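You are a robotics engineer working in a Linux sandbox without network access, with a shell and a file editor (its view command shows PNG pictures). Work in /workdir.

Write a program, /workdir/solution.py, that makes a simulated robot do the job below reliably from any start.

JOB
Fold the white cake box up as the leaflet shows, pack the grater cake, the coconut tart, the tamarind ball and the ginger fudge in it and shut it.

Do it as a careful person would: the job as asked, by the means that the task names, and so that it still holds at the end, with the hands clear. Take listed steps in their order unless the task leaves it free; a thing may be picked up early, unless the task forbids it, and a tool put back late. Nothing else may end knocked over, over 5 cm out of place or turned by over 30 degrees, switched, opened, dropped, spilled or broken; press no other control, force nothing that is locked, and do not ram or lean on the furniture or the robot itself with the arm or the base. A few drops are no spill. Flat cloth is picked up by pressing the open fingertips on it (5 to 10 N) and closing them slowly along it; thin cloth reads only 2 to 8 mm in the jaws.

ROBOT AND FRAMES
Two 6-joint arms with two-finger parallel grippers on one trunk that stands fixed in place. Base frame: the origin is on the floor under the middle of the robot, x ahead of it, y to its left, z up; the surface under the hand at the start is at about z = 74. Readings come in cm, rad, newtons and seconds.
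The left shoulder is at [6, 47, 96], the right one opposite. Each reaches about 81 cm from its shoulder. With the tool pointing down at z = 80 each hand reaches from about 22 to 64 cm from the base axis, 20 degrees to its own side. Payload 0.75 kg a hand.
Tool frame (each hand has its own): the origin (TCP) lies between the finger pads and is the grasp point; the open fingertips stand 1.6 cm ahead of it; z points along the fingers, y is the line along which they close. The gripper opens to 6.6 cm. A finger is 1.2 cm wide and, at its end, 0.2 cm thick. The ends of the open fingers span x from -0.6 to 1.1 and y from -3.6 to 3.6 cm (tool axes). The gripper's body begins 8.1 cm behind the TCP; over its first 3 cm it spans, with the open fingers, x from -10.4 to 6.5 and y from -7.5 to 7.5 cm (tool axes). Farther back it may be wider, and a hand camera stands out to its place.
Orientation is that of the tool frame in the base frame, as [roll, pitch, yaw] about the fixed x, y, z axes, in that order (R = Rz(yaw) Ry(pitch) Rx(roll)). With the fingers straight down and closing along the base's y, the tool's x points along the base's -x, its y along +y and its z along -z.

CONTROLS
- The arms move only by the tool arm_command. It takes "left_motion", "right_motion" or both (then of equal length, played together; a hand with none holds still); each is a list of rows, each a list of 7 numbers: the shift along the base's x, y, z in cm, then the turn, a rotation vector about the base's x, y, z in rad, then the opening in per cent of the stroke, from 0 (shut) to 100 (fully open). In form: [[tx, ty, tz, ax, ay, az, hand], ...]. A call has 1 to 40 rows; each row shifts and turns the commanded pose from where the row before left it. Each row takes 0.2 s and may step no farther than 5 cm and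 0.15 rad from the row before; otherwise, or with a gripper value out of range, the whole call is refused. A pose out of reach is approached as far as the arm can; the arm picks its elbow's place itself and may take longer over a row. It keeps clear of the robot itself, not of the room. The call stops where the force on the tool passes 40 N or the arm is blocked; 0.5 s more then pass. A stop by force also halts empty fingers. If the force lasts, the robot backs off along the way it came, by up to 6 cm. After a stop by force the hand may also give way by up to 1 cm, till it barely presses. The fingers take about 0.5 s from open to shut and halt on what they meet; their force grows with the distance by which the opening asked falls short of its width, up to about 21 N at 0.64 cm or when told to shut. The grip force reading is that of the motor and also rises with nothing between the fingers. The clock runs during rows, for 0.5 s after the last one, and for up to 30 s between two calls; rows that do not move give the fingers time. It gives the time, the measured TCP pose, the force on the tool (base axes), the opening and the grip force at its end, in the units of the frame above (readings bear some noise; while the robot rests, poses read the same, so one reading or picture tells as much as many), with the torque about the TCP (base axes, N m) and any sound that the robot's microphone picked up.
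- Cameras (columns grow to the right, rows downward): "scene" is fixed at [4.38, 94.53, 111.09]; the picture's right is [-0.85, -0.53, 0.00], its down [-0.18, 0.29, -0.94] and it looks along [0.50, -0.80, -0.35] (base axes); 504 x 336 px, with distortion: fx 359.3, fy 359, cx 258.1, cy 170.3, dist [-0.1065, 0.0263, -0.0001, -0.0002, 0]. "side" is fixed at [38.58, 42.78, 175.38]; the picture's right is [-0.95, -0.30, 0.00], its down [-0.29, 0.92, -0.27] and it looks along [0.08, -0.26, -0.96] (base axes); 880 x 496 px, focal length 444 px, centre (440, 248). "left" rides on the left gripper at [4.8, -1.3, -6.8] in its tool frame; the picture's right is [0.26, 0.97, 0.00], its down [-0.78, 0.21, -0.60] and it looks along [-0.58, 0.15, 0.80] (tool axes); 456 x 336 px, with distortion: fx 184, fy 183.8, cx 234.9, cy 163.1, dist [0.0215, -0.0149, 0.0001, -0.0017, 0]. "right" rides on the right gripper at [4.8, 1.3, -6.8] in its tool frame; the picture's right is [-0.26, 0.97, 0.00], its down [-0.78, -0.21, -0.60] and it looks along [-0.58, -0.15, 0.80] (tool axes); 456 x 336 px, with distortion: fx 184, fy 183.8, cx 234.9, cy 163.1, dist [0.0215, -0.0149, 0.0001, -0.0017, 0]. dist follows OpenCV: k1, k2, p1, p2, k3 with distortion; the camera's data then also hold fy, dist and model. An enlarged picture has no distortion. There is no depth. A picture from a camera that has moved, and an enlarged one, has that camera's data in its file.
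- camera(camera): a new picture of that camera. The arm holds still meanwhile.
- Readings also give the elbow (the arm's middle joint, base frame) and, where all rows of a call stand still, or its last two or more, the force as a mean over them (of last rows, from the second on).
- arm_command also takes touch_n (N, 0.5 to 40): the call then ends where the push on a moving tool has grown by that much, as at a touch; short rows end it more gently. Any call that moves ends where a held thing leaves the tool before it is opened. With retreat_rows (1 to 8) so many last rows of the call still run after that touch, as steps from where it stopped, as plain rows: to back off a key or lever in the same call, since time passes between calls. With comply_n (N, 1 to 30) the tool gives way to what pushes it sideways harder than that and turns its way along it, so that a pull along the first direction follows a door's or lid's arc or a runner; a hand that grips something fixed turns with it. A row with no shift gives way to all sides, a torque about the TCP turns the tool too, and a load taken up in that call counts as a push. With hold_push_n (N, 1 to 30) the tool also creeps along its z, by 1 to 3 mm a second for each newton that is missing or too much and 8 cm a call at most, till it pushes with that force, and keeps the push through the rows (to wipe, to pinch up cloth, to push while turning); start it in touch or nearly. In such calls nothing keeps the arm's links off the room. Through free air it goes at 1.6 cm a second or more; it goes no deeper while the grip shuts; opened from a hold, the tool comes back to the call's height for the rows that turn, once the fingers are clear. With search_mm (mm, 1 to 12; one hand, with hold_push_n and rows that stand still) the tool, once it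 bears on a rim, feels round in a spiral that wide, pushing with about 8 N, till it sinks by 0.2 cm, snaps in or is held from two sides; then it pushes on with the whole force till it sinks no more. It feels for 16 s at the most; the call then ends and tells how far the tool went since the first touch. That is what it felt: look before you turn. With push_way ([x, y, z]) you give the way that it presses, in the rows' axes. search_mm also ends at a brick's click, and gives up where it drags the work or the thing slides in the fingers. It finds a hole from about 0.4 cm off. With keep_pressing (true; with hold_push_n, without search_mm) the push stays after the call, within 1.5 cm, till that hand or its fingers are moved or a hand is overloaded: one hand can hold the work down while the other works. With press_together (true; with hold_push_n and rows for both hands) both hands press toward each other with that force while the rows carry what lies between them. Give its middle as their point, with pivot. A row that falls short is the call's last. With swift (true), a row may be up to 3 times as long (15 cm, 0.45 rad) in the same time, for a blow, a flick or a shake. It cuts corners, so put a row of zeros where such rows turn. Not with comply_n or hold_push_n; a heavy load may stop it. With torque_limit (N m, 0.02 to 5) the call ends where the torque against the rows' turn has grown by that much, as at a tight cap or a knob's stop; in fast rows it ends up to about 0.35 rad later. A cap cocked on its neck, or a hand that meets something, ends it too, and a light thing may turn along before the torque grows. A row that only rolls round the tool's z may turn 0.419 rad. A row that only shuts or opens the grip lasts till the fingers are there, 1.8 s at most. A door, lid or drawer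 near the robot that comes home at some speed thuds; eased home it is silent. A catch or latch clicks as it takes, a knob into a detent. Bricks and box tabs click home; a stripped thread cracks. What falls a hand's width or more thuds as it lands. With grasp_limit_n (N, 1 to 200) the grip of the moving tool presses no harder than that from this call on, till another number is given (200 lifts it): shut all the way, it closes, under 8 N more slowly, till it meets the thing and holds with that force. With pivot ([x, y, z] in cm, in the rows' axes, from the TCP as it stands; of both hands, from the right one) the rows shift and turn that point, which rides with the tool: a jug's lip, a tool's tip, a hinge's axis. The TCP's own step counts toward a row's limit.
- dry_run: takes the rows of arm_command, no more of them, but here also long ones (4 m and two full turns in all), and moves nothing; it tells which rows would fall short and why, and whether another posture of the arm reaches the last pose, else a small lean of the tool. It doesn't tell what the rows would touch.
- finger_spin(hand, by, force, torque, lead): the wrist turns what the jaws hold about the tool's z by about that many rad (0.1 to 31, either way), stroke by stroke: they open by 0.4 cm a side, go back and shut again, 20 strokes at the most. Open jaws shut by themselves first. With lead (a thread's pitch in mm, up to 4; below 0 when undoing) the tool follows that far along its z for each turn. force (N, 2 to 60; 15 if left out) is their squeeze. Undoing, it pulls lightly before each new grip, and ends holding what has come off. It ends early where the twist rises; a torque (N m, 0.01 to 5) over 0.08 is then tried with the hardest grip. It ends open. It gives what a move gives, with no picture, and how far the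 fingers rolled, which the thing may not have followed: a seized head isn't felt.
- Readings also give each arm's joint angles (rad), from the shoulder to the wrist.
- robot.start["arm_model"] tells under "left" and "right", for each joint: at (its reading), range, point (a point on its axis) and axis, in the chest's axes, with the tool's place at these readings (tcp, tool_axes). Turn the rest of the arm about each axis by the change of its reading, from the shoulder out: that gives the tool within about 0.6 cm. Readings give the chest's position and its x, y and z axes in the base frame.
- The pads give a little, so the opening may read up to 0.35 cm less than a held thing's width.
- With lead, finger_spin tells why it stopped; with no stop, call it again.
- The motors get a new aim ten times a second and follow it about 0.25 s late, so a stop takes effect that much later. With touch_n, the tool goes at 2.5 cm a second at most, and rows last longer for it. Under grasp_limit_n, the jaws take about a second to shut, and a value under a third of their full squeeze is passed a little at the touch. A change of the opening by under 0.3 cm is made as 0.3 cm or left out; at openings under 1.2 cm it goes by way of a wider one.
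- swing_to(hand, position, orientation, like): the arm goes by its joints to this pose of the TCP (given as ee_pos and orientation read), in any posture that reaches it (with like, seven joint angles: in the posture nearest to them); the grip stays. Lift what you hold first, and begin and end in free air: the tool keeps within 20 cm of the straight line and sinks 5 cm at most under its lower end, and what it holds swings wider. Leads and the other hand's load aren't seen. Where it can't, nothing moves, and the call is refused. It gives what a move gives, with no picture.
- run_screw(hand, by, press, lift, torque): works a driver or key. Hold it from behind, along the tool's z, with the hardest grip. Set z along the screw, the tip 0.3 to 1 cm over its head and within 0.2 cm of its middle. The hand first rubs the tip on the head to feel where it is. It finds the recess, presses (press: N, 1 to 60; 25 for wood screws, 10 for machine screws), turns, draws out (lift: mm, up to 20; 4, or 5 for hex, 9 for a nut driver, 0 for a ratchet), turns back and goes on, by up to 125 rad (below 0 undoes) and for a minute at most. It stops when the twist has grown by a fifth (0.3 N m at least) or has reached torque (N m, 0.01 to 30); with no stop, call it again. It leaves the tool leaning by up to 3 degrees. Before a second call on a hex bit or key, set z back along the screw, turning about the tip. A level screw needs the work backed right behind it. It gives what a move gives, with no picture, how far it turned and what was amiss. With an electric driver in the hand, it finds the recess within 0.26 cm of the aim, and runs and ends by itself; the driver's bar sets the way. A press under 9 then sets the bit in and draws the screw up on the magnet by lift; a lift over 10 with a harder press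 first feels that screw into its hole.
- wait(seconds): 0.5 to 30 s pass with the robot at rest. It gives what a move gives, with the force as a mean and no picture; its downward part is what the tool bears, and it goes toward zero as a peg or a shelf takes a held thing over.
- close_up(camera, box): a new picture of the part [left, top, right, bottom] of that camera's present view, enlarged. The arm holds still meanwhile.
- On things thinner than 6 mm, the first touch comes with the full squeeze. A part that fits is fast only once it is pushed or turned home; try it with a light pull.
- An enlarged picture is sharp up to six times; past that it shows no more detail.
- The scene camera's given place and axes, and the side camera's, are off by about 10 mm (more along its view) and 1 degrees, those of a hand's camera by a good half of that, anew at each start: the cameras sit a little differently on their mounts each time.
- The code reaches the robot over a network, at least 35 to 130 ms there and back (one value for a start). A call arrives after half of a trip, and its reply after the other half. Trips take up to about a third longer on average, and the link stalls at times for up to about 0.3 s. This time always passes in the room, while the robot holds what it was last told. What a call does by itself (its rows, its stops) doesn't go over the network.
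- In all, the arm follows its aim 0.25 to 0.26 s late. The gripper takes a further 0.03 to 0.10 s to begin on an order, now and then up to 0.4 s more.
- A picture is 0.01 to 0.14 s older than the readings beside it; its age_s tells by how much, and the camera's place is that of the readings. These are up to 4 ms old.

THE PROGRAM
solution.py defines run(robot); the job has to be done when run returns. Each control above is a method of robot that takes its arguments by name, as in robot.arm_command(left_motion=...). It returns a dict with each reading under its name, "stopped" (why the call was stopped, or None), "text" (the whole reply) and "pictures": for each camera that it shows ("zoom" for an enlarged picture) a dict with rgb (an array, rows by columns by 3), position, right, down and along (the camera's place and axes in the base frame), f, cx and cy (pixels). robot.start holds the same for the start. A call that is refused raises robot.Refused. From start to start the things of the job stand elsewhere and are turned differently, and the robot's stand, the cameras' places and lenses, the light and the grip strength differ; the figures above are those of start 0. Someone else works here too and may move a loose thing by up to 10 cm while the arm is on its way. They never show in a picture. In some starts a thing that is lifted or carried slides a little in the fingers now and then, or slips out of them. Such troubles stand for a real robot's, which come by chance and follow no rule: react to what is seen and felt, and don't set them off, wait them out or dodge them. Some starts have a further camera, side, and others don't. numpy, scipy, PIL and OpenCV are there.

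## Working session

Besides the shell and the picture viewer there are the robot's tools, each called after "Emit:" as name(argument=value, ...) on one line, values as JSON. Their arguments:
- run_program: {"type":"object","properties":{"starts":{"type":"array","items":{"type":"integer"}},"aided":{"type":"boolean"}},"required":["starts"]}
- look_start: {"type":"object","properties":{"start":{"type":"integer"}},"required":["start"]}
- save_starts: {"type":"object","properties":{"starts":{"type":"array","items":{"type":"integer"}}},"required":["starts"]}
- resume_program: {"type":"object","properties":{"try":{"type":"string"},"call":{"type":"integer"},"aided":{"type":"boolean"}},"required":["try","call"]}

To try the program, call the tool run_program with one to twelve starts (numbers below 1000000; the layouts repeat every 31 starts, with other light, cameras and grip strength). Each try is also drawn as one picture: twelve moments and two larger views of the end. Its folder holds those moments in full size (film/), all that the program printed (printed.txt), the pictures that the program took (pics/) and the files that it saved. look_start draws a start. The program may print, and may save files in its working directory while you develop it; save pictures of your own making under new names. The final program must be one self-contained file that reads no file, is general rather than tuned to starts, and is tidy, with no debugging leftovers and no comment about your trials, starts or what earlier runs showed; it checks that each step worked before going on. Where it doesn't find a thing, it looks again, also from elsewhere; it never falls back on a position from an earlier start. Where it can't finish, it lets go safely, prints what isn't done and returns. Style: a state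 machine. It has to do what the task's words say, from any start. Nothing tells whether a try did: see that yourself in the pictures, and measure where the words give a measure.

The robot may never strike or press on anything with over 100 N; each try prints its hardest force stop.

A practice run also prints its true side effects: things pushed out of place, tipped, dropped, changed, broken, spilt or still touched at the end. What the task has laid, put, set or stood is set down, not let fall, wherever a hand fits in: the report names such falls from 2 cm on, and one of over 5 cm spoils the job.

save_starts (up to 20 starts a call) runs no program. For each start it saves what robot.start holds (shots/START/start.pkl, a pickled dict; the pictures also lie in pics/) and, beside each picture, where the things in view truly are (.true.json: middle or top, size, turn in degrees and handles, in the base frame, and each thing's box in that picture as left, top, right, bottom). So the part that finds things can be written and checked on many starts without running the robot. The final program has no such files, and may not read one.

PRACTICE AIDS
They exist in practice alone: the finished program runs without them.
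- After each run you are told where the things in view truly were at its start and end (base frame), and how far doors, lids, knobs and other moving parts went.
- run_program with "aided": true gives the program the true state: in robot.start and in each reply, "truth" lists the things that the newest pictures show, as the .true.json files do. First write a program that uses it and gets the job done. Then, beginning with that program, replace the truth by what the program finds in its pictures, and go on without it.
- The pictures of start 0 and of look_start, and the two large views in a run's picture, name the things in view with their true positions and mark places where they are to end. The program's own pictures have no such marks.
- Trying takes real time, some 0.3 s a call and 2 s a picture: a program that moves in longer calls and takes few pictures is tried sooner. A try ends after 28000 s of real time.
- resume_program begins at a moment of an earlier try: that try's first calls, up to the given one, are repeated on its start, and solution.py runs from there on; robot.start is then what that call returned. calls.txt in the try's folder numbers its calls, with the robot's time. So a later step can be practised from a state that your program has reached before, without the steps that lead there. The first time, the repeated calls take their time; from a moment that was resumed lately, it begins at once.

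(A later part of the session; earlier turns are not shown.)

```bash
cd /workdir && cat src/job.py
```

```text
# ---------------------------------------------------------------- the job

SIDES = ('right side', 'left side')
BACK_EARS, FRONT_EARS = ('left back ear', 'right back ear'), ('right front ear', 'left front ear')
WINGS = ('right lid wing', 'left lid wing')
CLOSED = 174

# How the front and the lid may stand after a step: name -> (angle, doubt)
ROLLED = {'front wall': (89.5, 1.5), 'wall top': (78, 5), 'inner wall': (101, 5)}
FRONTS = [ROLLED] + [{name: (angle, 9) for name, angle in zip(FRONT, angles)}
                     for angles in ((2, 5, 9), (47, 5, 8), (42, 38, 12), (15, 52, 12), (50, 58, 42))]
SHUT = {'back wall': (88, 2), 'lid': (94, 3), 'lid flap': (85, 2)}
AJAR = {'back wall': (86, 3), 'lid': (80, 4), 'lid flap': (88, 8)}
LIDS = [SHUT, AJAR] + [{'back wall': (wall, 9), 'lid': (lid, 9), 'lid flap': (55, 9)} for wall, lid in ((35, 12), (48, 32), (50, 55))]


class Job(Bench):
    """The states of the job. Each one ends with a look, so that what follows rests on what has really come about."""

    def __init__(self, robot):
        super().__init__(robot)
        self.done, self.tries = set(), Counter()
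        self.tray, self.home, self.sweets, self.grasp = None, None, {}, None

    # ------------------------------------------------------------ getting ready

    def find_blank(self):
        views, self.first = self.first, None
        if not views:
            self.withdraw(self.right)
            for y in (18, 36):
                self.left.fly((np.array([40., y + 8 * np.random.rand(), 104]), yawed(np.random.uniform(-30, 30)) @ HANGING, STROKE), 28)
                views = (views or []) + [self.photo('left')]
            views += [self.photo(view.name) for view in self.fixed]
        if self.tracker.find_blank(views) and self.tracker.share > .72:
            self.room.find_leaflet(views)
            self.room.find_table(views)
            if self.room.foot is not None:
                self.done.add('found')

    def calibrate(self, hand, spots):
        """Learn the errors of an arm's joints from pictures of the blank in unlike postures."""
        used = [hand.q]
        for x, y, distance in spots:
            def worth(pose, q):
                return min(np.linalg.norm((q - other) * [1, 1, 1, 1, 1, .4]) for other in used) - .25 * np.abs(q - hand.q).max()
            if self.watch(hand, self.box.at(x, y), distance, worth):
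                used.append(hand.q)
                self.tracker.expect(slide=.05, turn=.1, bend=0)
                view = self.photo(hand.name)
                if not self.tracker.update([view]):
                    self.look(hand)
                elif not self.tray:
                    self.room.find_table([view])

    def learn_left(self):
        self.withdraw(self.right)
        self.look()
        self.calibrate(self.left, ((0, 6, 24), (0, -8, 17), (0, 22, 17), (0, 2, 15), (0, 12, 20), (0, -4, 22)))
        self.done.add('left learnt')

    def learn_right(self):
        self.withdraw(self.left)
        self.calibrate(self.right, ((0, -12, 26), (0, -12, 17), (0, -8, 21), (0, -15, 15), (0, -10, 18)))
        self.withdraw(self.right)
        self.done.add('right learnt')

    def draw_blank(self, spot, goal):
        """Draw the flat blank over the table by a spot on one of its small panels."""
        def way(box, *variant):
            return slide_way(box.at(*spot, CARD), goal + CARD * UP, *variant)
        poses, _ = self.approach(self.left, way, self.presses(self.left, self.box.at(*spot)))
        self.slide(self.left, poses, 5)
        self.expect(self.box.drawn(spot, goal), slide=1.5, turn=4)
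        self.look()

    def lift_lid(self):
        """Bend the lid up a little, so that pressing on it will raise the front of the blank."""
        left, length = self.left, DEPTH['lid'] + DEPTH['lid flap']
        self.withdraw(left)
        self.hold_down(self.right, 'inner wall', 0, -16.5, 13)
        poses, _ = self.approach(left, lid_way, swayed((0, -10, 10), .01))
        cut = Section(*self.box.crease('lid'))
        left.reach(poses[1])
        left.press(3, 6)
        left.push([(left.p + cut.axes @ [2.3, 0, 0], None, None, 12)], 1.5)
        angles = (0, 4, 9, 16, 25, 35, 47, 58)
        for a, b in zip(angles, angles[1:]):
            step = cut.place(polar(b, length)) - cut.place(polar(a, length))
            left.push([(left.p + step, None, None, 5)], 4, cut.point - cut.place(polar((a + b) / 2)))
        left.move([(left.p + cut.axes @ [-6, 0, -4], None, None, 5), (left.p + cut.axes @ [-10, 0, -3], None, None)])
        self.expect(slide=.6, turn=2, folds={'lid': (14, 10), 'lid flap': (2, 5)})
        self.withdraw(self.right)
        self.look()

    def take_front(self):
        """Press the lid down so that the front rises, and take its edge with the right hand."""
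        left, right = self.left, self.right
        self.hold_down(left, 'lid', 0, 25, 5)
        self.lifted, rise = True, self.box.folds['lid']
        tipped = self.box.folded({'lid': 0}).tipped('lid', rise * .35)
        self.expect(tipped, slide=.5, folds={'lid': (rise * .55, 4), 'back wall': (-2, 3)})
        self.look()
        poses, _ = self.approach(right, front_way, swayed())
        right.reach(poses[1], .3)
        right.reach(poses[2], .3)
        right.move(poses[3:4])
        self.busy = {right}
        left.shift(10 * UP)
        self.expect(self.box.level(), slide=.6, turn=2, folds={'lid': (10, 5), 'front wall': (5, 5), 'wall top': (11, 8), 'inner wall': (18, 10)})
        if right.width < .1:
            raise Setback('the front edge was missed')
        self.look()
        self.grasp = self.box.axes.T @ (right.tip - self.box.origin)

    holding_front = property(lambda self: self.right in self.busy and .08 < self.right.width < 1.2 and self.grasp is not None)

    def front_at(self, box, rows, lean=0.):
        """The right hand's pose that holds the front edge of a box."""
        R = spin(box.axes[:, 0] * np.radians(lean)) @ self.right.R
        return box.at(*self.grasp) - TIP * R[:, 2], R, None, rows

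    def ramp(self):
        """Raise the front of the blank till the edges of the sides stand clear of the table."""
        flat = self.box.level().folded({'lid': 0, 'back wall': 0})
        ramp = flat.tipped('lid', 17)
        self.right.move([self.front_at(ramp, 9)])
        self.lifted = True
        self.expect(ramp, slide=1, turn=2, folds={'lid': (16, 5), 'back wall': (0, 4), 'wall top': (6, 5), 'inner wall': (21, 5)}, bend=3)
        self.look()

    def turn_up(self, name, alongs, top):
        """Catch a panel's raised edge between the left fingers, roll it up and press it over so far that it springs back upright."""
        left, right = self.left, self.right

        def flat(box):
            return box.level().folded({'lid': 0, 'back wall': 0})

        def way(box, *variant):
            return catch_way(box, flat(box), name, top, *variant)
        variants = {(along, sway, end, flip): .02 * k + abs(sway) * .002 + abs(sway - end) * .003 + abs(end) * .001
                    for k, along in enumerate(alongs) for sway, flip in swayed() if sway > -30 for end in {sway, 0}}
        poses, _ = self.approach(left, way, variants)
        left.move(poses[1:2])
        left.reach(poses[2])
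        left.move(poses[3:4])
        if left.width < .1:
            raise Setback('the %s was missed' % name)
        down = flat(self.box)
        self.move({left: [(*poses[4][:3], 10)], **({right: [self.front_at(down, 10)]} if self.lifted else {})})
        self.lifted = False
        left.push(poses[5:8], 4)
        left.move(poses[8:10])
        if poses[11:]:
            left.press(8, 5)
            left.push(poses[10:12], 8)
            left.push(poses[11:13], 9)
            left.push(poses[13:14] + [stay(6)], 11, keep_pressing=True)
            self.call('wait', seconds=8)
        left.move(poses[14:] or poses[10:])
        ears = {ear: (-16, 11) for ear in PANELS if PANELS[ear][0] == name}
        held = {'wall top': (12, 5), 'inner wall': (32, 5), **ears} if name in SIDES else {}
        self.expect(down, slide=.7, turn=2, bend=2, folds={name: (.6 * top - 3, 28), 'lid': (8, 6), 'back wall': (0, 3), **held})
        self.look()

    def raise_side(self, name):
        if self.box.folds[name] < 35:
            self.ramp()
        self.turn_up(name, (-2, -.5), 170)

    def turn_ear(self, name):
        left = self.left

        def way(box, *variant):
            return ear_way(box, name, 163, *variant)
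        variants = {(sway, end, flip): (abs(sway) + abs(sway - end) + abs(end)) * .002
                    for sway, end, flip in product((0, 15, -15), (0, 15, -15), (False, True))}
        poses, _ = self.approach(left, way, variants)
        left.reach(poses[1], .25)
        left.move(poses[2:3])
        if left.width < .1:
            raise Setback('the %s was missed' % name)
        left.move(poses[3:13] + [stay(8)])
        left.move(poses[13:])
        left.shift(-.7 * UP, rows=3)
        left.let_go(3, 8)
        self.expect(slide=.5, turn=2, bend=2, folds={name: (80, 28)})
        self.look()

    def soften_back(self):
        """Bend the back crease once, since a fresh one is stiffer than the lid's and would not rise before it."""
        left, right = self.left, self.right
        self.hold_down(left, 'back wall', 0, 12.4, 10, {(self.box.yaw - 90 + turn, lean, flip): abs(turn) * .003 + abs(lean - 20) * .003
                                                        for turn in (0, -20, 20) for lean in (12, 20, 28) for flip in (False, True)})
        flat = self.box
        arc = [self.front_at(flat.tipped('back wall', angle), 2, angle / 6) for angle in np.linspace(0, 48, 8)]
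        arc = [pose for pose in arc if right.kin.margin(right.kin.posture(*pose[:2]), *pose[:2]) > 0]
        right.move(arc[1:] + [stay(5)])
        right.move(arc[-2::-1])
        left.shift(10 * UP)
        self.busy.discard(left)
        self.done.add('back softened')
        self.expect(slide=.7, turn=2, bend=3, folds={'back wall': (8, 7), 'lid': (8, 6)})
        self.look()

    def release_front(self):
        self.right.let_go(4, 5)
        self.grasp = None
        self.withdraw(self.right)
        self.expect(slide=.5, turn=2, folds={'wall top': (6, 6), 'inner wall': (12, 10)})
        self.look()

    # ------------------------------------------------------------ the front

    def carry(self, goal):
        """Slide the box to a new stand by its left side."""
        left = self.left
        self.withdraw(self.right)

        def way(box, *variant):
            return carry_way(box, goal, *variant)
        variants = {(along, sway, flip): abs(along - 3) * .01 + abs(sway) * .003 for along in (3, 0) for sway, flip in swayed(SWAYS[:5])}
        poses, _ = self.approach(left, way, variants)
        left.reach(poses[1], .3)
        left.move(poses[2:])
        left.reach(poses[3], .3)
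        left.let_go(3.5, 8)
        self.expect(self.box.stood(*goal.origin[:2], goal.yaw), slide=1, turn=4, bend=2)
        self.look()

    def stand_off(self):
        """Bring the left hand over the lid, where it leaves the front to the right hand."""
        self.busy.discard(self.left)
        self.left.fly((self.box.at(0, 14, self.headroom + 7), self.left.R, STROKE), self.headroom)

    def turn_front_ear(self, name):
        """Turn an ear in while the right hand keeps the front wall flat under it."""
        side, yaw = np.sign(PANELS[name][3][1][0]), self.box.yaw
        self.stand_off()
        variants = {(yaw + 88 - 12 * side + turn, lean, flip): abs(turn) * .003 + abs(lean - 38) * .01 + .05 * flip
                    for turn in (0, -15, 15) for lean in (32, 38, 44) for flip in (False, True)}
        self.hold_down(self.right, 'front wall', -5.7 if side > 0 else 6.7, -12.8, 8, variants)
        self.turn_ear(name)
        self.stand_off()
        self.busy.discard(self.right)
        self.right.shift(8 * UP)

    def lift_front(self):
        """Scoop up the flat front with the right hand while the left one holds the base."""
        right = self.right
        self.withdraw(right)
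        self.hold_down(self.left, 'base', 0, 4.5, 12, self.presses(self.left, self.box.at(0, 4.5), leans=(10, 20, 28)))
        poses, _ = self.approach(right, scoop_way, swayed())
        right.reach(poses[1], .3)
        right.press(3, 6)
        right.push([(right.p + self.box.axes @ [0, 2.4, 0], None, None, 10)], 1.5)
        right.move(poses[2:-2] + [stay(8)])
        right.move(poses[-2:])
        self.busy.clear()
        self.left.shift(12 * UP)
        self.withdraw(right)
        self.expect(slide=.5, turn=2, bend=4, folds={'front wall': (45, 12)})
        self.look()

    def roll_front(self):
        """Raise the front wall, roll its top and the inner wall over the ears and click the tabs home."""
        left = self.left
        self.withdraw(self.right)
        poses, variant = self.approach(left, roll_way, swayed(SWAYS[:5]))
        left.reach(poses[1], .3)
        left.move(poses[2:5])
        left.push(poses[5:], 4)
        self.busy, cut = {left}, Section(*self.box.crease('front wall'), *variant)
        left.move(hand_over_way(cut, cut.where(left, MIDDLE)))
        self.expect(self.box.stood(*self.box.at(0, 1.9)[:2], self.box.yaw), slide=1, turn=3,
                    folds={'front wall': (78, 10), 'wall top': (66, 8), 'inner wall': (28, 12)})
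        self.look()
        if self.box.folds['front wall'] < 60:
            raise Setback('the front wall fell back')
        cut = Section(*self.box.crease('front wall'), *variant)
        poses = tuck_way(cut, cut.where(left, INNER)[0])
        for part in (poses[:4], poses[4:5], poses[5:7], poses[7:]):
            left.move(part)
        left.reach(poses[-1], .4)
        self.clicks = 0
        for _ in range(3):
            left.move(rock_way(cut, (0, 11)))
            if left.width < .55:
                raise Setback('the inner wall slipped away')
            left.push(rock_way(cut, (0, -14)), 6)
            if self.clicks >= 2:
                break
        left.move([(None, None, 3.5, 3), (left.p + 8 * UP, None, None, 3)])
        self.busy.clear()
        self.expect(slide=.7, turn=2, bend=3)
        self.look(outcomes=[ROLLED] if self.clicks >= 2 else FRONTS)

    def seat_front(self):
        """Press on the rolled wall's top, so that its tabs sit fully in their slots."""
        for x in (0, 4.5, -4.5):
            self.hold_down(self.left, 'wall top', x, -13.95, 15, {(self.box.yaw - 90, 0, flip): 0 for flip in (False, True)})
            self.lift_off(self.left)
            if self.clicks >= 2:
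                break
        self.look(outcomes=[ROLLED] if self.clicks >= 2 else FRONTS)
        if self.rolled:
            self.settled = {'wall top': (86, 1), 'inner wall': (93, 1), **dict.fromkeys(FRONT[:1] + FRONT_EARS + SIDES, (89.7, .3))}
            self.done.add('front seated')

    rolled = property(lambda self: self.box.folds['front wall'] > 82 and sum(self.box.folds[name] for name in FRONT) > 250)

    # ------------------------------------------------------------ the lid

    def hold_box(self):
        if self.right not in self.busy:
            self.stand_off()
            self.hold_down(self.right, 'base', 0, -2, 11)

    def raise_wing(self, name):
        self.hold_box()
        self.turn_up(name, (24, 22), 174)

    def raise_flap(self, name):
        """Fold the flap up, but not for good: its spring against the front wall is what will hold the lid shut."""
        self.hold_box()
        self.turn_up(name, (0, -3, 3), 122)

    def stand_wall(self):
        """Raise the back wall by the lid with the left hand; gives the variant of its way."""
        left = self.left

        def way(box, *variant):
            return wall_way(box, *variant) + lower_way(box, *variant)
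        poses, variant = self.approach(left, way, swayed((0, -8, 8, -15, 15, -25, 25), .005))
        left.move(poses[1:2])
        left.reach(poses[2], .3)
        left.move(poses[3:10])
        self.busy.add(left)
        self.expect(slide=.6, turn=2, folds={'back wall': (87, 8), 'lid': (max(34, self.box.folds['lid']), 12)})
        self.peer()
        return variant

    def raise_back(self):
        self.hold_box()
        poses = wall_way(self.box, *self.stand_wall())
        if self.box.folds['back wall'] > 78:
            self.done.add('back raised')
        self.left.move(poses[-2:4:-1] + [above(poses[0], 3)])
        self.busy.clear()
        self.lift_off(self.right)
        self.expect(slide=.6, turn=2, folds={'back wall': (14, 10), 'lid': (14, 10)})
        self.look()

    def shut(self):
        """Bring the lid down with the left hand while the right one stops the box and tucks the flap in."""
        left, right = self.left, self.right
        variants = {(turn, lean, flip): abs(turn) * .03 + abs(lean - 48) * .01 + .1 * flip
                    for turn in (0, -8, 8) for lean in (48, 42, 54) for flip in (False, True)}
        self.withdraw(left)
        tucks, stop = self.approach(right, stop_way, variants)
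        right.move(tucks[1:2])
        right.reach(tucks[2], .3)
        variant = self.stand_wall()
        left.move(lower_way(self.box, *variant)[:4])
        self.expect(slide=.6, turn=2, folds={'back wall': (88, 2), 'lid': (max(61, self.box.folds['lid']), 6), 'lid flap': (60, 6)})
        self.peer()
        if self.box.folds['back wall'] < 78 or self.box.closure < 138:
            raise Setback('the lid did not come down as it should')
        for _ in range(3):
            self.tuck_flap(lower_way(self.box, *variant), stop_way(self.box, *stop))
            if self.box.closure > CLOSED:
                break
        left.shift(self.box.axes @ [0, 8, 10])
        self.busy.clear()
        self.withdraw(right)
        self.expect(slide=.6, turn=2)
        self.look(outcomes=LIDS)

    def tuck_flap(self, lowers, tucks):
        """Turn the flap of the half open lid in over the front wall, and press the lid home."""
        left, right = self.left, self.right
        right.move(tucks[3:5])
        right.move(tucks[5:9])
        self.move({left: lowers[4:], right: tucks[9:11]})
        right.move(tucks[11:])
        left.press(12, 12)
        self.expect(slide=.6, turn=2)
        self.peer(outcomes=(SHUT, AJAR))

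    # ------------------------------------------------------------ tray and sweets

    def glance(self):
        """Note the sweets that the right hand's camera shows well; gives those and the picture."""
        view = self.photo('right')
        if not self.tray:
            self.room.find_table([view])
        found = find_sweets(view, self.room, TABLE + .35)
        self.sweets.update(found)
        return found, view

    def look_over(self, spot, distance, jitter=0):
        right = self.right
        self.withdraw(self.left)
        spot = spot + np.r_[np.random.uniform(-jitter, jitter, 2), 0]
        self.watch(right, spot, distance,
                   lambda pose, q: -pose[1][2, 2] - .1 * np.abs(q - right.q).max() + .04 * jitter * np.random.rand())
        return self.glance()

    def spot_tray(self, sweets, view):
        views = [view] + [self.photo(view.name) for view in self.fixed]
        near, yaw, turn = (*self.tray, 36) if self.tray else (np.median([place for place, _ in sweets.values()], axis=0), 0, 90)
        *tray, fit = find_tray(views, near, yaw, 12, turn)
        if fit < .25:
            raise Setback('the tray was not found')
        self.tray = tray

    def survey(self):
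        sweets, view = self.look_over(self.tray[0] if self.tray else np.array([50, -7, TABLE]), 27, 3)
        if not self.tray and len(sweets) < 3:
            raise Setback('the sweets were not found')
        self.spot_tray(sweets, view)

    def move_tray(self, goal):
        """Slide the tray by a fingertip set in its middle."""
        right = self.right

        def way(_, *variant):
            return slide_way(self.tray[0] + TRAY_FLOOR * UP, goal + TRAY_FLOOR * UP, *variant)
        self.withdraw(self.left)
        poses, _ = self.approach(right, way, self.presses(right, self.tray[0]), lambda: self.spot_tray(*self.glance()))
        self.home = self.home or self.tray
        self.slide(right, poses, 8)
        self.tray, self.sweets = (goal, self.tray[1]), {}
        self.survey()
        self.withdraw(right)

    def seek(self, name):
        """Look for a sweet on the tray, in the box, between the two and round about."""
        for share, jitter in ((0, 2), (1, 2), (.5, 3), (0, 12), (1, 12), (.5, 18)):
            if name in self.look_over(self.tray[0] + share * (self.box.origin - self.tray[0]), 27, jitter)[0]:
                return

    def crowding(self, name, pose):
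        """By how much the open fingers round a sweet lack room beside the others and the box's walls."""
        p, R, opening = pose
        tips = p + np.outer([-.5, .5], R[:, 1] * opening)
        walls = np.abs(np.abs((tips - self.box.origin) @ self.box.axes)[:, :2].max(1) - 8.3)
        others = [np.linalg.norm((tips - place)[:, :2], axis=1) - 2.4 for other, (place, _) in self.sweets.items() if other != name]
        return max(0, 1.2 - np.min([walls] + others))

    def pack(self, name):
        right = self.right

        def way(box, *variant):
            return pack_way(box, name, *self.sweets[name], *variant)

        def look():
            if name not in self.glance()[0]:
                del self.sweets[name]
                raise Setback('the %s is not where it was' % name)

        def cost(heading, turn, lean, flip):
            pick = way(self.box, heading, turn, lean, flip)[2]
            return (lean + abs(turn)) * .004 + abs(heading - 50) * .0005 + .2 * self.crowding(name, pick) + .08 * (pick[2] - 5.6)
        self.withdraw(self.left)
        variants = {variant: cost(*variant) for variant in product(range(-70, 171, 30), (0, -12), (0, 10, 16, 21, 26), (False, True))}
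        poses, variant = self.approach(right, way, variants, look)
        right.reach(poses[1], .25)
        right.move([(*poses[2], 4)])
        right.grip(0, 6, grasp_limit_n=3)
        right.grip(0, 3, grasp_limit_n=5)
        try:
            self.bring(name, lambda box: way(box, *variant))
        except Setback:
            del self.sweets[name]
            if right.width > 1.2:
                right.move([above((right.p, None, 0), max(0, poses[3][0][2] - right.p[2])), poses[3], (*poses[2][:2], 0)], laden=True)
            raise

    def bring(self, name, way):
        """Take the sweet in the right hand to its spot in the box, and set it down."""
        right = self.right

        def carry(poses):
            right.move(poses, laden=True)
            if right.width < 1.2:
                raise Setback('the %s is not in the hand' % name)
        carry(way(self.box)[3:5])
        self.look()
        poses = way(self.box)
        if right.kin.follow(right.q, poses[4:])[1] < -.05:
            raise Setback('the box is out of reach')
        carry(poses[4:6])
        carry([(*poses[6], 4)])
        right.grip(right.width + .9, 5)
        right.shift(9 * UP)
        self.sweets[name] = self.box.at(*SPOTS[name], CARD), 0
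        self.done.add(name)

    def check_packing(self):
        """See that each sweet lies in the box, clear of where the lid's wings and flap will go."""
        self.sweets = {}
        for jitter in (0, 4, 4):
            if len(self.sweets) < len(SPOTS):
                self.look_over(self.box.origin, 23, jitter)
        self.look()
        for name in SPOTS:
            if name not in self.sweets:
                self.seek(name)
            if name not in self.sweets:
                print('The %s was set down in the box, but shows neither there nor elsewhere.' % name)
                continue
            place, yaw = self.sweets[name]
            x, y, _ = ((SWEETS[name][0] @ yawed(yaw).T + place - self.box.origin) @ self.box.axes).T
            if np.abs(x).max() > 7.1 or y.min() < -7.1 or y.max() > 8.6:
                self.done.discard(name)
        if self.done >= set(SPOTS):
            self.done.add('packed')
```

```bash
cd /workdir && cat src/bench.py src/machine.py
```

```text
# ---------------------------------------------------------------- looking and reaching

class Bench(Rig):
    """The robot with its eyes on the box, and the moves that many steps share."""
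    GAZE = unit([-.36, 0, .93])

    def __init__(self, robot):
        super().__init__(robot)
        self.tracker = Tracker({hand.name: hand.kin for hand in self.hands})
        self.first = [self.view(name, picture) for name, picture in robot.start['pictures'].items()]
        self.fixed = [view for view in self.first if view.joints is None]
        self.busy, self.lifted, self.settled = set(), False, {}

    box = property(lambda self: self.tracker.box)
    headroom = property(lambda self: max(self.box.corners()[:, 2].max() - TABLE + 4, 9))

    def view(self, name, picture):
        hand = next((hand for hand in self.hands if hand.name == name), None)
        return self.tracker.aim(View(name, picture, hand.joints, hand in getattr(self, 'busy', ())) if hand else View(name, picture))

    def photo(self, name):
        return self.view(name, self.call('camera', camera=name)['pictures'][name])

    def close_ups(self, points):
        """Enlarged pictures from the fixed cameras of the space round some points."""
        views = []
        for view in self.fixed:
            pixels = self.tracker.aim(view).project(points[:, None] + np.r_[np.eye(3), -np.eye(3)] * 4).reshape(-1, 2)
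            low, high = np.clip(pixels.min(0), 0, view.size - 40), np.clip(pixels.max(0), 40, view.size)
            reply = self.call('close_up', camera=view.name, box=[int(x) for x in (*low, *np.maximum(high, low + 40))])
            views.append(self.view(view.name, reply['pictures']['zoom']))
        return views

    def expect(self, box=None, folds=(), **doubts):
        self.tracker.expect(box, lift=1.5 * self.lifted, folds={**self.settled, **dict(folds)}, **doubts)

    def look(self, *hands, outcomes=({},)):
        """Bring the estimate of the box up to date; by default every hand that is near it takes a picture."""
        self.expect()
        corners = np.concatenate([self.box.folded({name: folds[name][0] for name in folds}).corners() for folds in outcomes])
        hands = hands or [hand for hand in self.hands if np.linalg.norm(corners - hand.p, axis=1).min() < 25]
        views = self.close_ups(corners) + [self.photo(hand.name) for hand in hands]
        if not self.tracker.update(views, outcomes):
            raise Setback('the box is not where it was')
        return views

    def peer(self, **options):
        """A look past hands that may hide the box; if they do, the expectation stands."""
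        with suppress(Setback):
            self.look(**options)

    def viewpoints(self, hand, target, distance):
        """Poses, with their joints, from which a hand's camera looks at a target."""
        other = self.right if hand is self.left else self.left
        for lean, heading, roll in product((5, 22, 40), range(0, 360, 40), range(0, 360, 40)):
            R = yawed(heading) @ spin([0, -np.radians(lean), 0]) @ yawed(roll - heading) @ HANGING
            p = target - distance * R @ self.GAZE
            q = hand.kin.posture(p, R)
            apart = min(np.linalg.norm((p - k * R[:, 2] - other.p + k * other.R[:, 2])[:2]) for k in (0, 15))
            if hand.kin.margin(q, p, R) > .2 and abs(q[3]) < 1.4 and abs(q[5]) < 2.2 and p[2] > TABLE + 10 and apart > 20:
                yield (p, R, STROKE), q

    def watch(self, hand, target, distance, worth):
        """Fly to the viewpoint of a target that is worth most."""
        choices = list(self.viewpoints(hand, target, distance))
        if not choices:
            return False
        hand.fly(max(choices, key=lambda choice: worth(*choice))[0], self.headroom)
        return True

    def withdraw(self, hand):
        """Take a hand up and out of the other one's way."""
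        self.busy.discard(hand)
        place = np.array([36., -18., 96.] if hand is self.right else [34., 36., 98.])
        place[2] = max(place[2], TABLE + self.headroom) if self.box else 100
        hand.fly((place, HANGING, STROKE), self.headroom if self.box else 26)

    def approach(self, hand, way, variants, look=None):
        """Choose the best variant of way(box, ...), fly to its start, and lay it out anew on a look from there."""
        for _ in range(3):
            score, variant = hand.kin.best(partial(way, self.box), variants)
            if score < -.35:
                raise Setback('no way for the %s arm' % hand.name)
            start = way(self.box, *variant)[0]
            hand.fly(start, self.headroom)
            (look or self.look)()
            poses = way(self.box, *variant)
            if np.linalg.norm(poses[0][0] - start[0]) < 2.5:
                hand.reach(poses[0], .6)
                return poses, variant
        raise Setback('the box keeps moving')

    @staticmethod
    def presses(hand, spot, headings=(0, -40, 40, -80, 80), leans=(0, 10, 20, 28, 35, 42)):
        """Variants (heading, lean, flip) for pressing on a spot, leaning about the way from the shoulder."""
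        d = spot - hand.kin.shoulder
        return {(np.degrees(np.arctan2(d[1], d[0])) + turn, lean, flip): lean * .002 + abs(turn) * .0003
                for turn in headings for lean in leans for flip in (False, True)}

    def hold_down(self, hand, panel, x, y, force, variants=None):
        """Press on a panel with shut fingertips, and keep pressing."""
        def way(box, *variant):
            return press_way(box.at(x, y, CARD, panel), *variant)
        poses, _ = self.approach(hand, way, variants or self.presses(hand, self.box.at(x, y)))
        hand.reach(poses[1], .3)
        hand.press(force, 8 + int(4 * (poses[2][0][2] - TABLE - TIP)), keep_pressing=True)
        self.busy.add(hand)

    def lift_off(self, hand, height=9):
        self.busy.discard(hand)
        hand.shift(height * UP)

    def slide(self, hand, poses, force):
        """Set the fingertips on a flat thing and slide it over the table."""
        hand.reach(poses[1], .4)
        hand.press(force, 6)
        p, R = poses[2][:2]
        for _ in range(3):
            rest = np.linalg.norm((p - hand.p)[:2])
            if rest > .4:
                hand.push([(np.r_[p[:2], hand.p[2]], R, None, int(rest / 1.2) + 2)], force)
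        hand.shift(9 * UP)


# ---------------------------------------------------------------- the state machine

class Machine(Job):
    """decide() names the state that serves the first goal not yet met; a setback leads to recover() and a new decision."""
    PATIENCE = {'place_blank': 26, 'carry': 16, 'move_tray': 8, 'take_front': 8, 'lift_lid': 8}
    STIRRED = {'lift_lid': [{'lid': (10, 10)}], 'take_front': [{'lid': (12, 8), 'inner wall': (10, 10)}],
               'soften_back': [{'lid': (8, 8), 'back wall': (6, 8)}], 'lift_front': FRONTS, 'roll_front': FRONTS, 'seat_front': FRONTS,
               'raise_back': LIDS + [{'lid': (8, 8), 'back wall': (6, 8)}], 'shut': LIDS}

    # ------------------------------------------------------------ where things should stand

    def stand(self, phase):
        """Where the box is within reach of both hands for a phase of the work."""
        edge, shoulder = self.room.corner[0], self.right.kin.shoulder
        if phase == 'flat':
            return self.box.stood(max(np.clip(self.room.leaflet_at(22) - 18.5, 39.5, 42.5), edge + 9.5), 22.5, 8)
        if phase == 'front':
            return self.box.stood(max(39, edge + 9), 20, -12)
        x = max({'packing': 35, 'shutting': 36}.get(phase, 37.5), edge + 6)
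        y = shoulder[1] + np.sqrt((62.3 if phase == 'packing' else 65.5) ** 2 - (x - shoulder[0]) ** 2)
        if phase == 'packing':
            return self.box.stood(x, y, -15)
        if phase == 'shutting':
            stands = [self.box.stood(x, y + shift, -12) for shift in range(14)]
            return next((box for box in stands if self.gap([box], *(self.home or self.tray)) > .5), stands[-1])
        lid = min(43.2, self.room.leaflet_at(35) - 19) if phase == 'right lid wing' else 45
        return self.box.stood(x, y, -np.degrees(np.arcsin((lid - x) / 24)))

    @staticmethod
    def gap(boxes, place, yaw, front=8.8):
        """How far a tray at a place is from boxes that reach so far to the front."""
        points = np.array([box.at(x, y) for box in boxes for x in np.linspace(-8.3, 8.3, 5) for y in np.linspace(-front, 8, 6)])
        return (np.abs((points - place) @ yawed(yaw)) - TRAY / 2)[:, :2].max(1).min()

    def tray_goal(self):
        """The nearest place at which the tray is on the table, within reach and out of the way."""
        here, yaw = self.tray
        flat, packing = [self.stand('flat'), self.stand('front')], [self.stand('packing')]

        def cost(place):
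            gap = min(self.gap(flat, place, yaw, 20), self.gap(packing, place, yaw))
            reach = np.linalg.norm((place - self.right.kin.shoulder)[:2])
            return max(0, 2 - gap) + max(0, reach - 60) + 2 * max(0, 8 - self.room.inside(place)) + .1 * np.linalg.norm(place - here)
        best = min((np.array([x, y, TABLE]) for x in range(42, 62, 2) for y in np.arange(-24, 0, 1.5)), key=cost)
        return best if cost(here) > cost(best) + 1 else None

    def draws(self, box, goal):
        """Worthwhile draws (spot, whereto): an end straight to its place or, if the blank lies far askew, a swing by an ear or an end."""
        def possible(spot, to):
            way = np.array([box.at(*spot), to])
            reach = np.linalg.norm((way - self.left.kin.shoulder)[:, :2], axis=1)
            return self.room.inside(way) > 0 and 23 < reach.min() and reach.max() < 72 and self.room.off_leaflet(way) > 4
        ends, ears = [(0, -16.5), (0, 31.8)], list(product((-10.6, 10.6), (-11.3, 11.1)))
        direct = [(spot, goal.at(*spot)) for spot in ends]
        if abs(wrapped(goal.yaw - box.yaw)) < 45 and all(possible(*draw) for draw in direct):
            return [(spot, to) for spot, to in direct if np.linalg.norm(to - box.at(*spot)) > 1.5] or direct
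        swings = ((spot, box.at(*spot) + np.r_[polar(heading, length), 0])
                  for spot, heading, length in product(ends + ears, range(0, 360, 30), (7, 16)))
        return [(spot, to) for spot, to in swings if possible(spot, to) and np.linalg.norm((to - self.left.kin.shoulder)[:2]) < 63]

    def next_draw(self):
        """The first of the three draws that bring the flat blank nearest to its stand, past all that is in the way."""
        goal = self.stand('flat')

        def cramp(box):
            rim = box.origin + RIM @ box.axes[:, :2].T
            return max(0, 2.5 - self.room.off_leaflet(rim), 15 - rim[:, 0].min(), 8 - self.room.inside(box.at(*MIDDLE_OF_BLANK)),
                       13 - np.linalg.norm(rim - self.tray[0], axis=1).min())

        def cost(box):
            off = min(.5 * np.linalg.norm(box.origin - goal.origin), 6) + .4 * abs(wrapped(box.yaw - goal.yaw))
            return off + 4 * max(0, cramp(box) - allowed)
        allowed = cramp(goal) + .4 * max(0, self.tries['place_blank'] - 10)
        plans = [(0, self.box, None)]
        for _ in range(3):
            ahead = [(spent, box.drawn(*draw), first or draw) for spent, box, first in plans for draw in self.draws(box, goal)]
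            plans = sorted(((.6 * spent + cost(box), box, first) for spent, box, first in ahead), key=lambda plan: plan[0])[:14] or plans
        if not plans[0][2]:
            raise Setback('the blank is out of reach')
        return plans[0][2]

    def place_blank(self):
        self.draw_blank(*self.next_draw())

    def astray(self, phase, cm, degrees):
        goal = self.stand(phase)
        return np.linalg.norm(goal.origin - self.box.origin) > cm or abs(wrapped(goal.yaw - self.box.yaw)) > degrees

    def unfolded(self, names, good, enough):
        """The first of some panels that has not yet stood well; after two tries, less will do."""
        for name in names:
            if self.box.folds[name] >= (good if self.tries[name] < 2 else enough):
                self.done.add(name)
        return next((name for name in names if name not in self.done), None)

    # ------------------------------------------------------------ deciding

    def decide(self):
        for stage in (self.get_ready, self.fold_sides, self.fold_front, self.fold_lid, self.fill, self.finish):
            step = stage()
            if step:
                return step

    def get_ready(self):
        if 'found' not in self.done:
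            return self.find_blank,
        if 'lost' in self.done:
            return self.find_again,
        if 'left learnt' not in self.done:
            return self.learn_left,
        if not self.tray:
            return self.survey,
        if 'tray placed' not in self.done:
            goal = self.tray_goal()
            if goal is not None and self.tries['move_tray'] < 3:
                return self.move_tray, goal
            self.done.add('tray placed')

    def fold_sides(self):
        side, ear = self.unfolded(SIDES, 85.5, 83), self.unfolded(BACK_EARS, 83, 76)
        if not side and not ear and 'back softened' in self.done:
            return self.holding_front and (self.release_front,)
        if self.holding_front:
            return (self.raise_side, side) if side else (self.turn_ear, ear) if ear else (self.soften_back,)
        if self.astray('flat', 2.2, 6):
            return self.place_blank,
        if 'right learnt' not in self.done:
            return self.learn_right,
        return (self.lift_lid,) if self.box.folds['lid'] < 9 else (self.take_front,)

    def fold_front(self):
        if 'front seated' in self.done:
            return None
        if self.rolled:
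            return self.seat_front,
        ear = self.unfolded(FRONT_EARS, 83, 76)
        if self.astray('front', 3.5, 10):
            return self.carry, self.stand('front')
        if ear:
            return self.turn_front_ear, ear
        return (self.lift_front,) if self.box.folds['front wall'] < 30 else (self.roll_front,)

    def fold_lid(self):
        wing, flap = self.unfolded(WINGS, 90, 87), self.unfolded(['lid flap'], 45, 40)
        if wing:
            outward = (self.box.at(0, 24) - self.stand(wing).at(0, 24))[0] * (1 if wing == 'right lid wing' else -1)
            if self.astray(wing, 2.5, 12) or outward > 1.2:
                return self.carry, self.stand(wing)
            return self.raise_wing, wing
        if flap or 'back raised' not in self.done:
            if self.astray('left lid wing', 3.5, 15):
                return self.carry, self.stand('left lid wing')
            return (self.raise_flap, flap) if flap else (self.raise_back,)

    def fill(self):
        if 'packed' in self.done:
            return None
        name = next((name for name in SPOTS if name not in self.done), None)
        if not name:
            return self.check_packing,
        if self.astray('packing', 1.5, 8):
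            return self.carry, self.stand('packing')
        return (self.pack if name in self.sweets else self.seek), name

    def finish(self):
        if self.box.closure < CLOSED:
            return (self.carry, self.stand('shutting')) if self.astray('shutting', 2, 8) else (self.shut,)
        if self.home and np.linalg.norm(self.tray[0] - self.home[0]) > 2:
            return self.move_tray, self.home[0]

    # ------------------------------------------------------------ setbacks

    def let_go_of_all(self):
        for hand in self.hands:
            if not (hand is self.right and self.holding_front):
                with suppress(Setback):
                    if self.box and hand.tip[2] < TABLE + self.headroom:
                        hand.let_go(min(max(hand.width + 1.5, 3), STROKE), 5)
                with suppress(Setback):
                    self.withdraw(hand)

    def recover(self, outcomes):
        """Let go, and see how things stand now."""
        self.let_go_of_all()
        self.lifted &= self.holding_front
        if self.box:
            self.expect(slide=1.5, turn=5, bend=3)
            try:
                self.look(self.left, outcomes=outcomes)
            except Setback:
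                self.done.add('lost')

    def find_again(self):
        """Look for the box from elsewhere, with less trust in what was known of it."""
        self.grasp, self.lifted = None, False
        self.let_go_of_all()
        spot = self.box.at(*np.random.uniform(-6, 6, 2))
        self.watch(self.left, spot, 30, lambda pose, q: -pose[1][2, 2] + .2 * np.random.rand())
        self.expect(self.box.level(), slide=3, turn=10, bend=8)
        if self.tracker.update([self.photo(name) for name in ['left'] + [view.name for view in self.fixed]]):
            self.look()
            self.done.discard('lost')

    def step(self, state, *arguments):
        """Run one state; False if it has been tried too often."""
        names = [name for name in arguments if isinstance(name, str)]
        key = names[0] if names and state != self.seek else state.__name__
        self.tries[key] += 1
        if self.tries[key] > self.PATIENCE.get(key, 6):
            return False
        try:
            state(*arguments)
        except Setback as setback:
            print('%s: %s' % (' '.join([state.__name__] + names), setback))
            self.recover(self.STIRRED.get(state.__name__, [{name: (45, 35) for name in names if name in PANELS}]))
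        return True

    def run(self):
        step = self.decide()
        while step and self.step(*step):
            step = self.decide()
        self.grasp = None
        self.let_go_of_all()
        if step:
            goals = {'the box is not folded': 'back raised' in self.done, 'the sweets are not all packed': 'packed' in self.done,
                     'the lid is not shut': 'packed' in self.done and self.box.closure >= CLOSED}
            undone = [text for text, met in goals.items() if not met] or ['the tray is not back in its place']
            print('Gave up at %s: %s.' % (step[0].__name__, ', '.join(undone)))
        else:
            print('The box is folded, packed and shut.')


def run(robot):
    Machine(robot).run()
```

```bash
cd /workdir && cat src/core.py
```

```text
import re
from collections import Counter
from contextlib import suppress
from functools import partial
from itertools import combinations, product

import numpy as np
import cv2
from scipy.linalg import block_diag
from scipy.spatial.transform import Rotation

TABLE = 74.0
UP = np.array([0., 0., 1.])
STROKE = 6.6
TIP = 1.6
FLIP = np.diag([-1., -1., 1.])
HANGING = np.diag([-1., 1., -1.])


class Setback(Exception):
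    """A step did not go as it should."""


# ---------------------------------------------------------------- geometry

def unit(v):
    v = np.asarray(v, float)
    return v / np.linalg.norm(v)


def spin(v):
    """Rotation matrix of a rotation vector."""
    return cv2.Rodrigues(np.asarray(v, float))[0]


def rotvec(R):
    return Rotation.from_matrix(R).as_rotvec()


def yawed(degrees):
    return spin([0, 0, np.radians(degrees)])


def wrapped(degrees):
    return (degrees + 180) % 360 - 180


def polar(degrees, radius=1.):
    return radius * np.array([np.cos(np.radians(degrees)), np.sin(np.radians(degrees))])


def frame(z, y):
    """Tool axes with the fingers along z that close along y."""
    z = unit(z)
    y = unit(y - z * (z @ y))
    return np.array([np.cross(y, z), y, z]).T


# ---------------------------------------------------------------- arms

class Kinematics:
    """Closed-form model of one arm, used to choose postures that keep off the joints' ends."""
    JOINTS, AMPLE = [0, 1, 3, 4, 5, 6], .25
    FRICTION = np.array([.003, .0175, .009, .004, .005, .004])
    HULL = np.array([[0, 7.5, -8.1], [0, -7.5, -8.1], [0, 7.5, -11], [0, -7.5, -11], [-10.4, 2, -8.1],
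                     [-10.4, -2, -8.1], [6.5, 2.5, -6.5], [6.5, -2.5, -6.5], [0, 0, -20]])

    def __init__(self, model, chest, room):
        self.room, self.errors = room, np.zeros(6)
        self.at = np.array(model['at'])[self.JOINTS]
        self.low, self.high = np.array(model['range'])[self.JOINTS].T
        self.axes = np.array([unit(a) for a in np.array(model['axis'])[self.JOINTS]])
        self.points = np.array(model['point'])[self.JOINTS] + chest
        self.shoulder, elbow, wrist = self.points[[1, 2, 4]]
        u, _, v = np.linalg.svd(np.array(model['tool_axes']).T)
        self.tool = u @ v
        self.offset = self.tool.T @ (np.array(model['tcp']) + chest - wrist)
        self.upper, self.fore = np.linalg.norm(elbow - self.shoulder), np.linalg.norm(wrist - elbow)
        self.zero = self.arm_angles(wrist)
        self.wrist_axes = frame(self.axes[3], self.axes[4])
        self.straight = self.tool.T @ spin(self.axes[4] * self.at[4]) @ self.wrist_axes

    def arm_angles(self, wrist):
        d = wrist - self.shoulder
        n, a, b = np.linalg.norm(d), self.upper, self.fore
        lift = np.arccos(np.clip((a * a + n * n - b * b) / (2 * a * n), -1, 1))
        bend = np.arccos(np.clip((a * a + b * b - n * n) / (2 * a * b), -1, 1))
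        return np.array([np.arctan2(d[1], d[0]) * self.axes[0, 2], -np.arcsin(d[2] / n) - lift, -bend])

    def chain(self, q):
        """Axis and point of each joint at the angles q, and the turn and shift of the last link."""
        R, origin, joints = np.eye(3), np.zeros(3), []
        for axis, point, angle in zip(self.axes, self.points, q - self.at):
            joints.append((R @ axis, R @ point + origin))
            R = R @ spin(axis * angle)
            origin = joints[-1][1] - R @ point
        return joints, R, origin

    def orientation(self, q):
        return self.chain(q)[1] @ self.tool

    def displaced(self, q, change, p, R):
        """Where a pose that rides on the hand goes when the joints change from q."""
        (_, A, a), (_, B, b) = self.chain(q), self.chain(q + change)
        return B @ A.T @ (p - a) + b, B @ A.T @ R

    def command(self, q, p, R, sense):
        """The pose to ask for so that the tool truly rests at (p, R), given the joints' errors and friction."""
        lever = np.linalg.norm((p - R @ self.offset - self.shoulder)[:2]) / 45
        return self.displaced(q, self.FRICTION * [1, lever, 1, 1, 1, 1] * sense - self.errors, p, R)

    def postures(self, p, R, near):
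        """Both wrist solutions for a pose, the one nearer to the joints `near` first."""
        d = self.arm_angles(p - R @ self.offset) - self.zero
        A = spin(self.axes[0] * d[0]) @ spin(self.axes[1] * d[1]) @ spin(self.axes[2] * d[2])
        M = self.wrist_axes.T @ A.T @ R @ self.straight
        a, b, c = np.arctan2(M[1, 2], M[0, 2]), np.arccos(np.clip(M[2, 2], -1, 1)), np.arctan2(M[2, 1], -M[2, 0])
        found = []
        for w in ((a, b, c), (a + np.pi, -b, c + np.pi)):
            q = np.r_[self.at[:3] + d, self.at[3] + w[0], w[1], self.at[5] + w[2]]
            q[[3, 5]] += 2 * np.pi * np.round((near - q)[[3, 5]] / (2 * np.pi))
            found.append(q)
        return sorted(found, key=lambda q: np.abs(q - near).sum())

    def margin(self, q, p, R):
        """Room (about rad) to the joints' ends, the wrist's dead point and what stands around."""
        q, stretch = q - self.errors, self.upper + self.fore - np.linalg.norm(p - R @ self.offset - self.shoulder)
        return min((q - self.low).min(), (self.high - q).min(), stretch / 3, abs(q[4]) - .12,
                   self.room.clearance(p + self.HULL @ R.T))

    def follow(self, q, way):
        """Joints at the end of straight moves through the poses, and the least margin on the way."""
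        worst = np.inf
        for (p, R, *_), (P, Q, *_) in zip([way[0]] + way[:-1], way):
            turn = rotvec(Q @ R.T)
            n = int(max(np.linalg.norm(P - p) / 5, np.linalg.norm(turn) / .2)) + 1
            for k in range(1, n + 1):
                pose = p + (P - p) * k / n, spin(turn * k / n) @ R
                q = self.postures(*pose, q)[0]
                worst = min(worst, self.margin(q, *pose))
        return q, worst

    def posture(self, p, R):
        return max(self.postures(p, R, np.zeros(6)), key=lambda q: q[4])

    def best(self, way, variants):
        """Of {variant: cost}, the one whose way(*variant) has most room for its cost, and that score."""
        best = -np.inf, None
        for variant in sorted(variants, key=variants.get):
            if self.AMPLE - variants[variant] > best[0]:
                poses = way(*variant)
                room = min(self.follow(self.posture(*poses[0][:2]), poses)[1], self.AMPLE)
                best = max(best, (room - variants[variant], variant), key=lambda found: found[0])
        return best


class Hand:
    """One arm: its readings, the opening last asked of it and the way in which each joint last moved."""

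    def __init__(self, rig, name, start):
        self.rig, self.name = rig, name
        self.kin = Kinematics(start['arm_model'][name], np.array(start['chest position']), rig.room)
        self.opening, self.sense = min(STROKE, self.width), np.zeros(6)

    @property
    def pose(self):
        """Where the tool truly is."""
        p, angles = (np.array(self.rig.now[self.name + key], float) for key in ('_ee_pos', '_orientation'))
        return self.kin.displaced(self.joints, self.kin.errors, p, Rotation.from_euler('xyz', angles).as_matrix())

    p = property(lambda self: self.pose[0])
    R = property(lambda self: self.pose[1])
    joints = property(lambda self: np.array(self.rig.now[self.name + '_joint angles'])[Kinematics.JOINTS])
    q = property(lambda self: self.joints + self.kin.errors)
    tip = property(lambda self: self.p + TIP * self.R[:, 2])
    width = property(lambda self: self.rig.now[self.name + '_width'])
    force = property(lambda self: np.array(self.rig.now[self.name + '_ft_force']))

    def poses(self, way, step):
        """Short steps from here through waypoints (position, orientation, opening[, least rows]); None keeps a value."""
        p, R, w = self.p, self.R, self.opening
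        yield p, R, w
        for P, Q, W, *least in way:
            P, Q, W = (p if P is None else P), (R if Q is None else Q), (w if W is None else W)
            turn = rotvec(Q @ R.T)
            n = int(max(np.ceil(np.linalg.norm(P - p) / step), np.ceil(np.linalg.norm(turn) / .13), 1, *least))
            for k in np.arange(1, n + 1) / n:
                yield p + (P - p) * k, spin(turn * k) @ R, w + (W - w) * k
            p, R, w = P, Q, W

    def rows(self, way, step):
        """Rows for a way, each ahead of the wanted pose by what the joints' friction takes."""
        rows, q, last = [], self.q, None
        for p, R, w in self.poses(way, step):
            q, before = self.kin.postures(p, R, q)[0], q
            if last:
                self.sense = np.clip(self.sense + (q - before) / .0015, -1, 1)
            aim = self.kin.command(q, p, R, self.sense)
            if last:
                shift, turn = aim[0] - last[0], rotvec(aim[1] @ last[1].T)
                n = int(max(np.linalg.norm(shift) / 4.9, np.linalg.norm(turn) / .149)) + 1
                rows += [[float(x) for x in (*shift / n, *turn / n, np.clip(w / STROKE * 100, 0, 100))]] * n
            last, self.opening = aim, w
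        return rows

    def move(self, way, **options):
        self.rig.move({self: way}, **options)

    def shift(self, d, opening=None, rows=1, **options):
        self.move([(self.p + d, None, opening, rows)], **options)

    def grip(self, opening, rows=4, **options):
        self.move([(None, None, opening, rows)], **options)

    def push(self, way, force, toward=-UP, **options):
        """Follow a way while pushing with a force."""
        self.move(way, hold_push_n=force, push_way=[float(x) for x in toward], **options)

    def press(self, force, rows=8, **options):
        self.push([(None, None, None, rows)], force, **options)

    def reach(self, pose, within=.2):
        """Go to a pose through free air, and trim till the reading agrees."""
        p, R, opening = pose[:3]
        for _ in range(3):
            self.move([(p, R, opening, 2)])
            if np.linalg.norm(p - self.p) < within and np.linalg.norm(rotvec(R @ self.R.T)) < within / 6:
                return
        if np.linalg.norm(p - self.p) > within + 1.2:
            raise Setback('the %s hand did not get to its pose' % self.name)

    def flight(self, pose, height):
        """The way up to a height over the table or more, across to above a pose while the wrist turns, and down to it."""
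        (p, R, opening), q0 = pose[:3], self.q
        q = self.kin.posture(p, R)
        n = int(np.abs(q - q0).max() / .4) + 1

        def way(z):
            a, b = (np.r_[x[:2], max(x[2], TABLE + z)] for x in (self.p, p))
            across = [(a + (b - a) * k / n, self.kin.orientation(q0 + (q - q0) * k / n), opening) for k in range(1, n)]
            return [(a, self.R, None)] + across + [(b, R, opening), (p, R, opening)]
        return max(map(way, height + np.array([0, 5, 10])), key=lambda poses: min(self.kin.follow(q0, poses)[1], .05))

    def fly(self, pose, height):
        """Go to a pose over everything; an arm that sticks at the end of its reach draws in and tries again."""
        for _ in range(3):
            self.move(self.flight(pose, height), step=3.5)
            if np.linalg.norm(pose[0] - self.p) < 5:
                return
            self.shift(3 * unit(self.kin.shoulder - self.p) + 2 * UP)
        raise Setback('the %s hand did not get through' % self.name)

    def let_go(self, opening=3.5, back=6.):
        self.move([(None, None, opening, 3), (self.p - back * self.R[:, 2], None, None, 3)])


class Rig:
    """The robot with its latest readings."""

    def __init__(self, robot):
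        self.robot, self.now, self.room, self.clicks = robot, dict(robot.start), Room(), 0
        self.hands = self.left, self.right = Hand(self, 'left', robot.start), Hand(self, 'right', robot.start)

    def call(self, control, **arguments):
        try:
            reply = getattr(self.robot, control)(**arguments)
        except self.robot.Refused as refusal:
            raise Setback(str(refusal)) from refusal
        self.now.update(reply)
        self.clicks += sum(line.count('click') for line in reply['text'].splitlines() if line.startswith('heard'))
        return reply

    def move(self, ways, step=2., laden=False, **options):
        """Play the hands' ways together. Card may slip from between the fingers on the way, a load may not."""
        rows = {hand: hand.rows(way, step) for hand, way in ways.items()}
        before = {hand: hand.q for hand in ways}
        n = max(map(len, rows.values()))
        for own in rows.values():
            own += [[0.] * 6 + own[-1][6:]] * (n - len(own))
        k = 0
        while k < n:
            reply = self.call('arm_command', **{h.name + '_motion': r[k:k + 40] for h, r in rows.items()}, **options)
            lost = not laden and re.search(r'row (\d+).*left the tool', reply['text'])
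            if reply['stopped']:
                for hand in ways:
                    hand.sense = np.zeros(6)
                if not lost:
                    raise Setback(reply['stopped'])
            k += max(int(lost[1]), 1) if lost else 40
        if 'hold_push_n' in options:
            for hand, q in before.items():
                hand.sense = np.clip(hand.sense + (hand.q - q) / .003, -1, 1)
```

```bash
cd /workdir && ls runs/191_start21 | head; grep -n "" runs/191_start21/trace.txt | awk -F'[: ]+' '{print}' | grep -E "^[0-9]+:(45[5-9]|46[0-9]|47[0-6]) " | cut -c1-260 | head -40; head -3 runs/191_start21/trace.txt | cut -c1-250
```

```text
calls.txt
film
film.png
looks.pkl
out.txt
pics
printed.txt
solution.py
states.pkl
trace.txt
412:457 0.85 0.2s (38.4 11.2 -22) d[0.2 0.2 0.1] 0 flap=71/62
413:458 2r l w0.00 (0.0 34.6 9.0) F 14 10 -5
415:459 4r l w0.00 (-0.0 34.0 2.3) F -6 -4 4
416:460 2r l w0.00 (-0.2 31.8 0.5) F 3 2 2
417:461 22r l w0.00 (0.2 7.5 7.5) F 9 2 -5
418:464 0.83 0.7s (38.4 11.1 -22) d[0.2 0.1 0. ] 0 bwall=85/87 lid=33/31 flap=71/?
419:465 19r l w0.00 (-0.2 34.2 11.7) F -12 -8 1
420:466 5r r w0.00 (-0.2 -3.1 6.9) F 0 -1 -6
421:469 0.64 2.0s (37.9 10.3 -25) d[0.2 0.1 0. ] -3 bwall=9/? lid=25/? flap=71/62
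422:469 carry t821
423:470 14r r w6.59 (11.3 -29.1 21.5) (8.6 -23.1 21.4) F 3 11 1
424:471 40r l w3.49 (-9.2 5.4 16.5) (-6.0 6.8 16.1) F 13 -4 1
425:472 6r l w3.49 (-10.1 3.3 9.7) (-6.6 3.2 9.6) F 2 -1 4
426:474 0.18 0.4s (37.9 10.3 -25) d[ 6.2 24.3 -0.8] -28 lid=25/10 flap=71/69 Rwing=98/103
428:475 6r l w5.00 (-10.7 3.0 14.5) (-5.7 2.9 14.3) F -1 1 -5
429:476 18r l w6.59 (-12.7 18.6 22.4) (-15.5 24.6 22.6) F 7 0 -2
0 find_blank t0
0 learn_left t0
1 8r r w6.59 (10.3 -55.5 20.5) (7.8 -49.4 20.5) F 5 12 0
```

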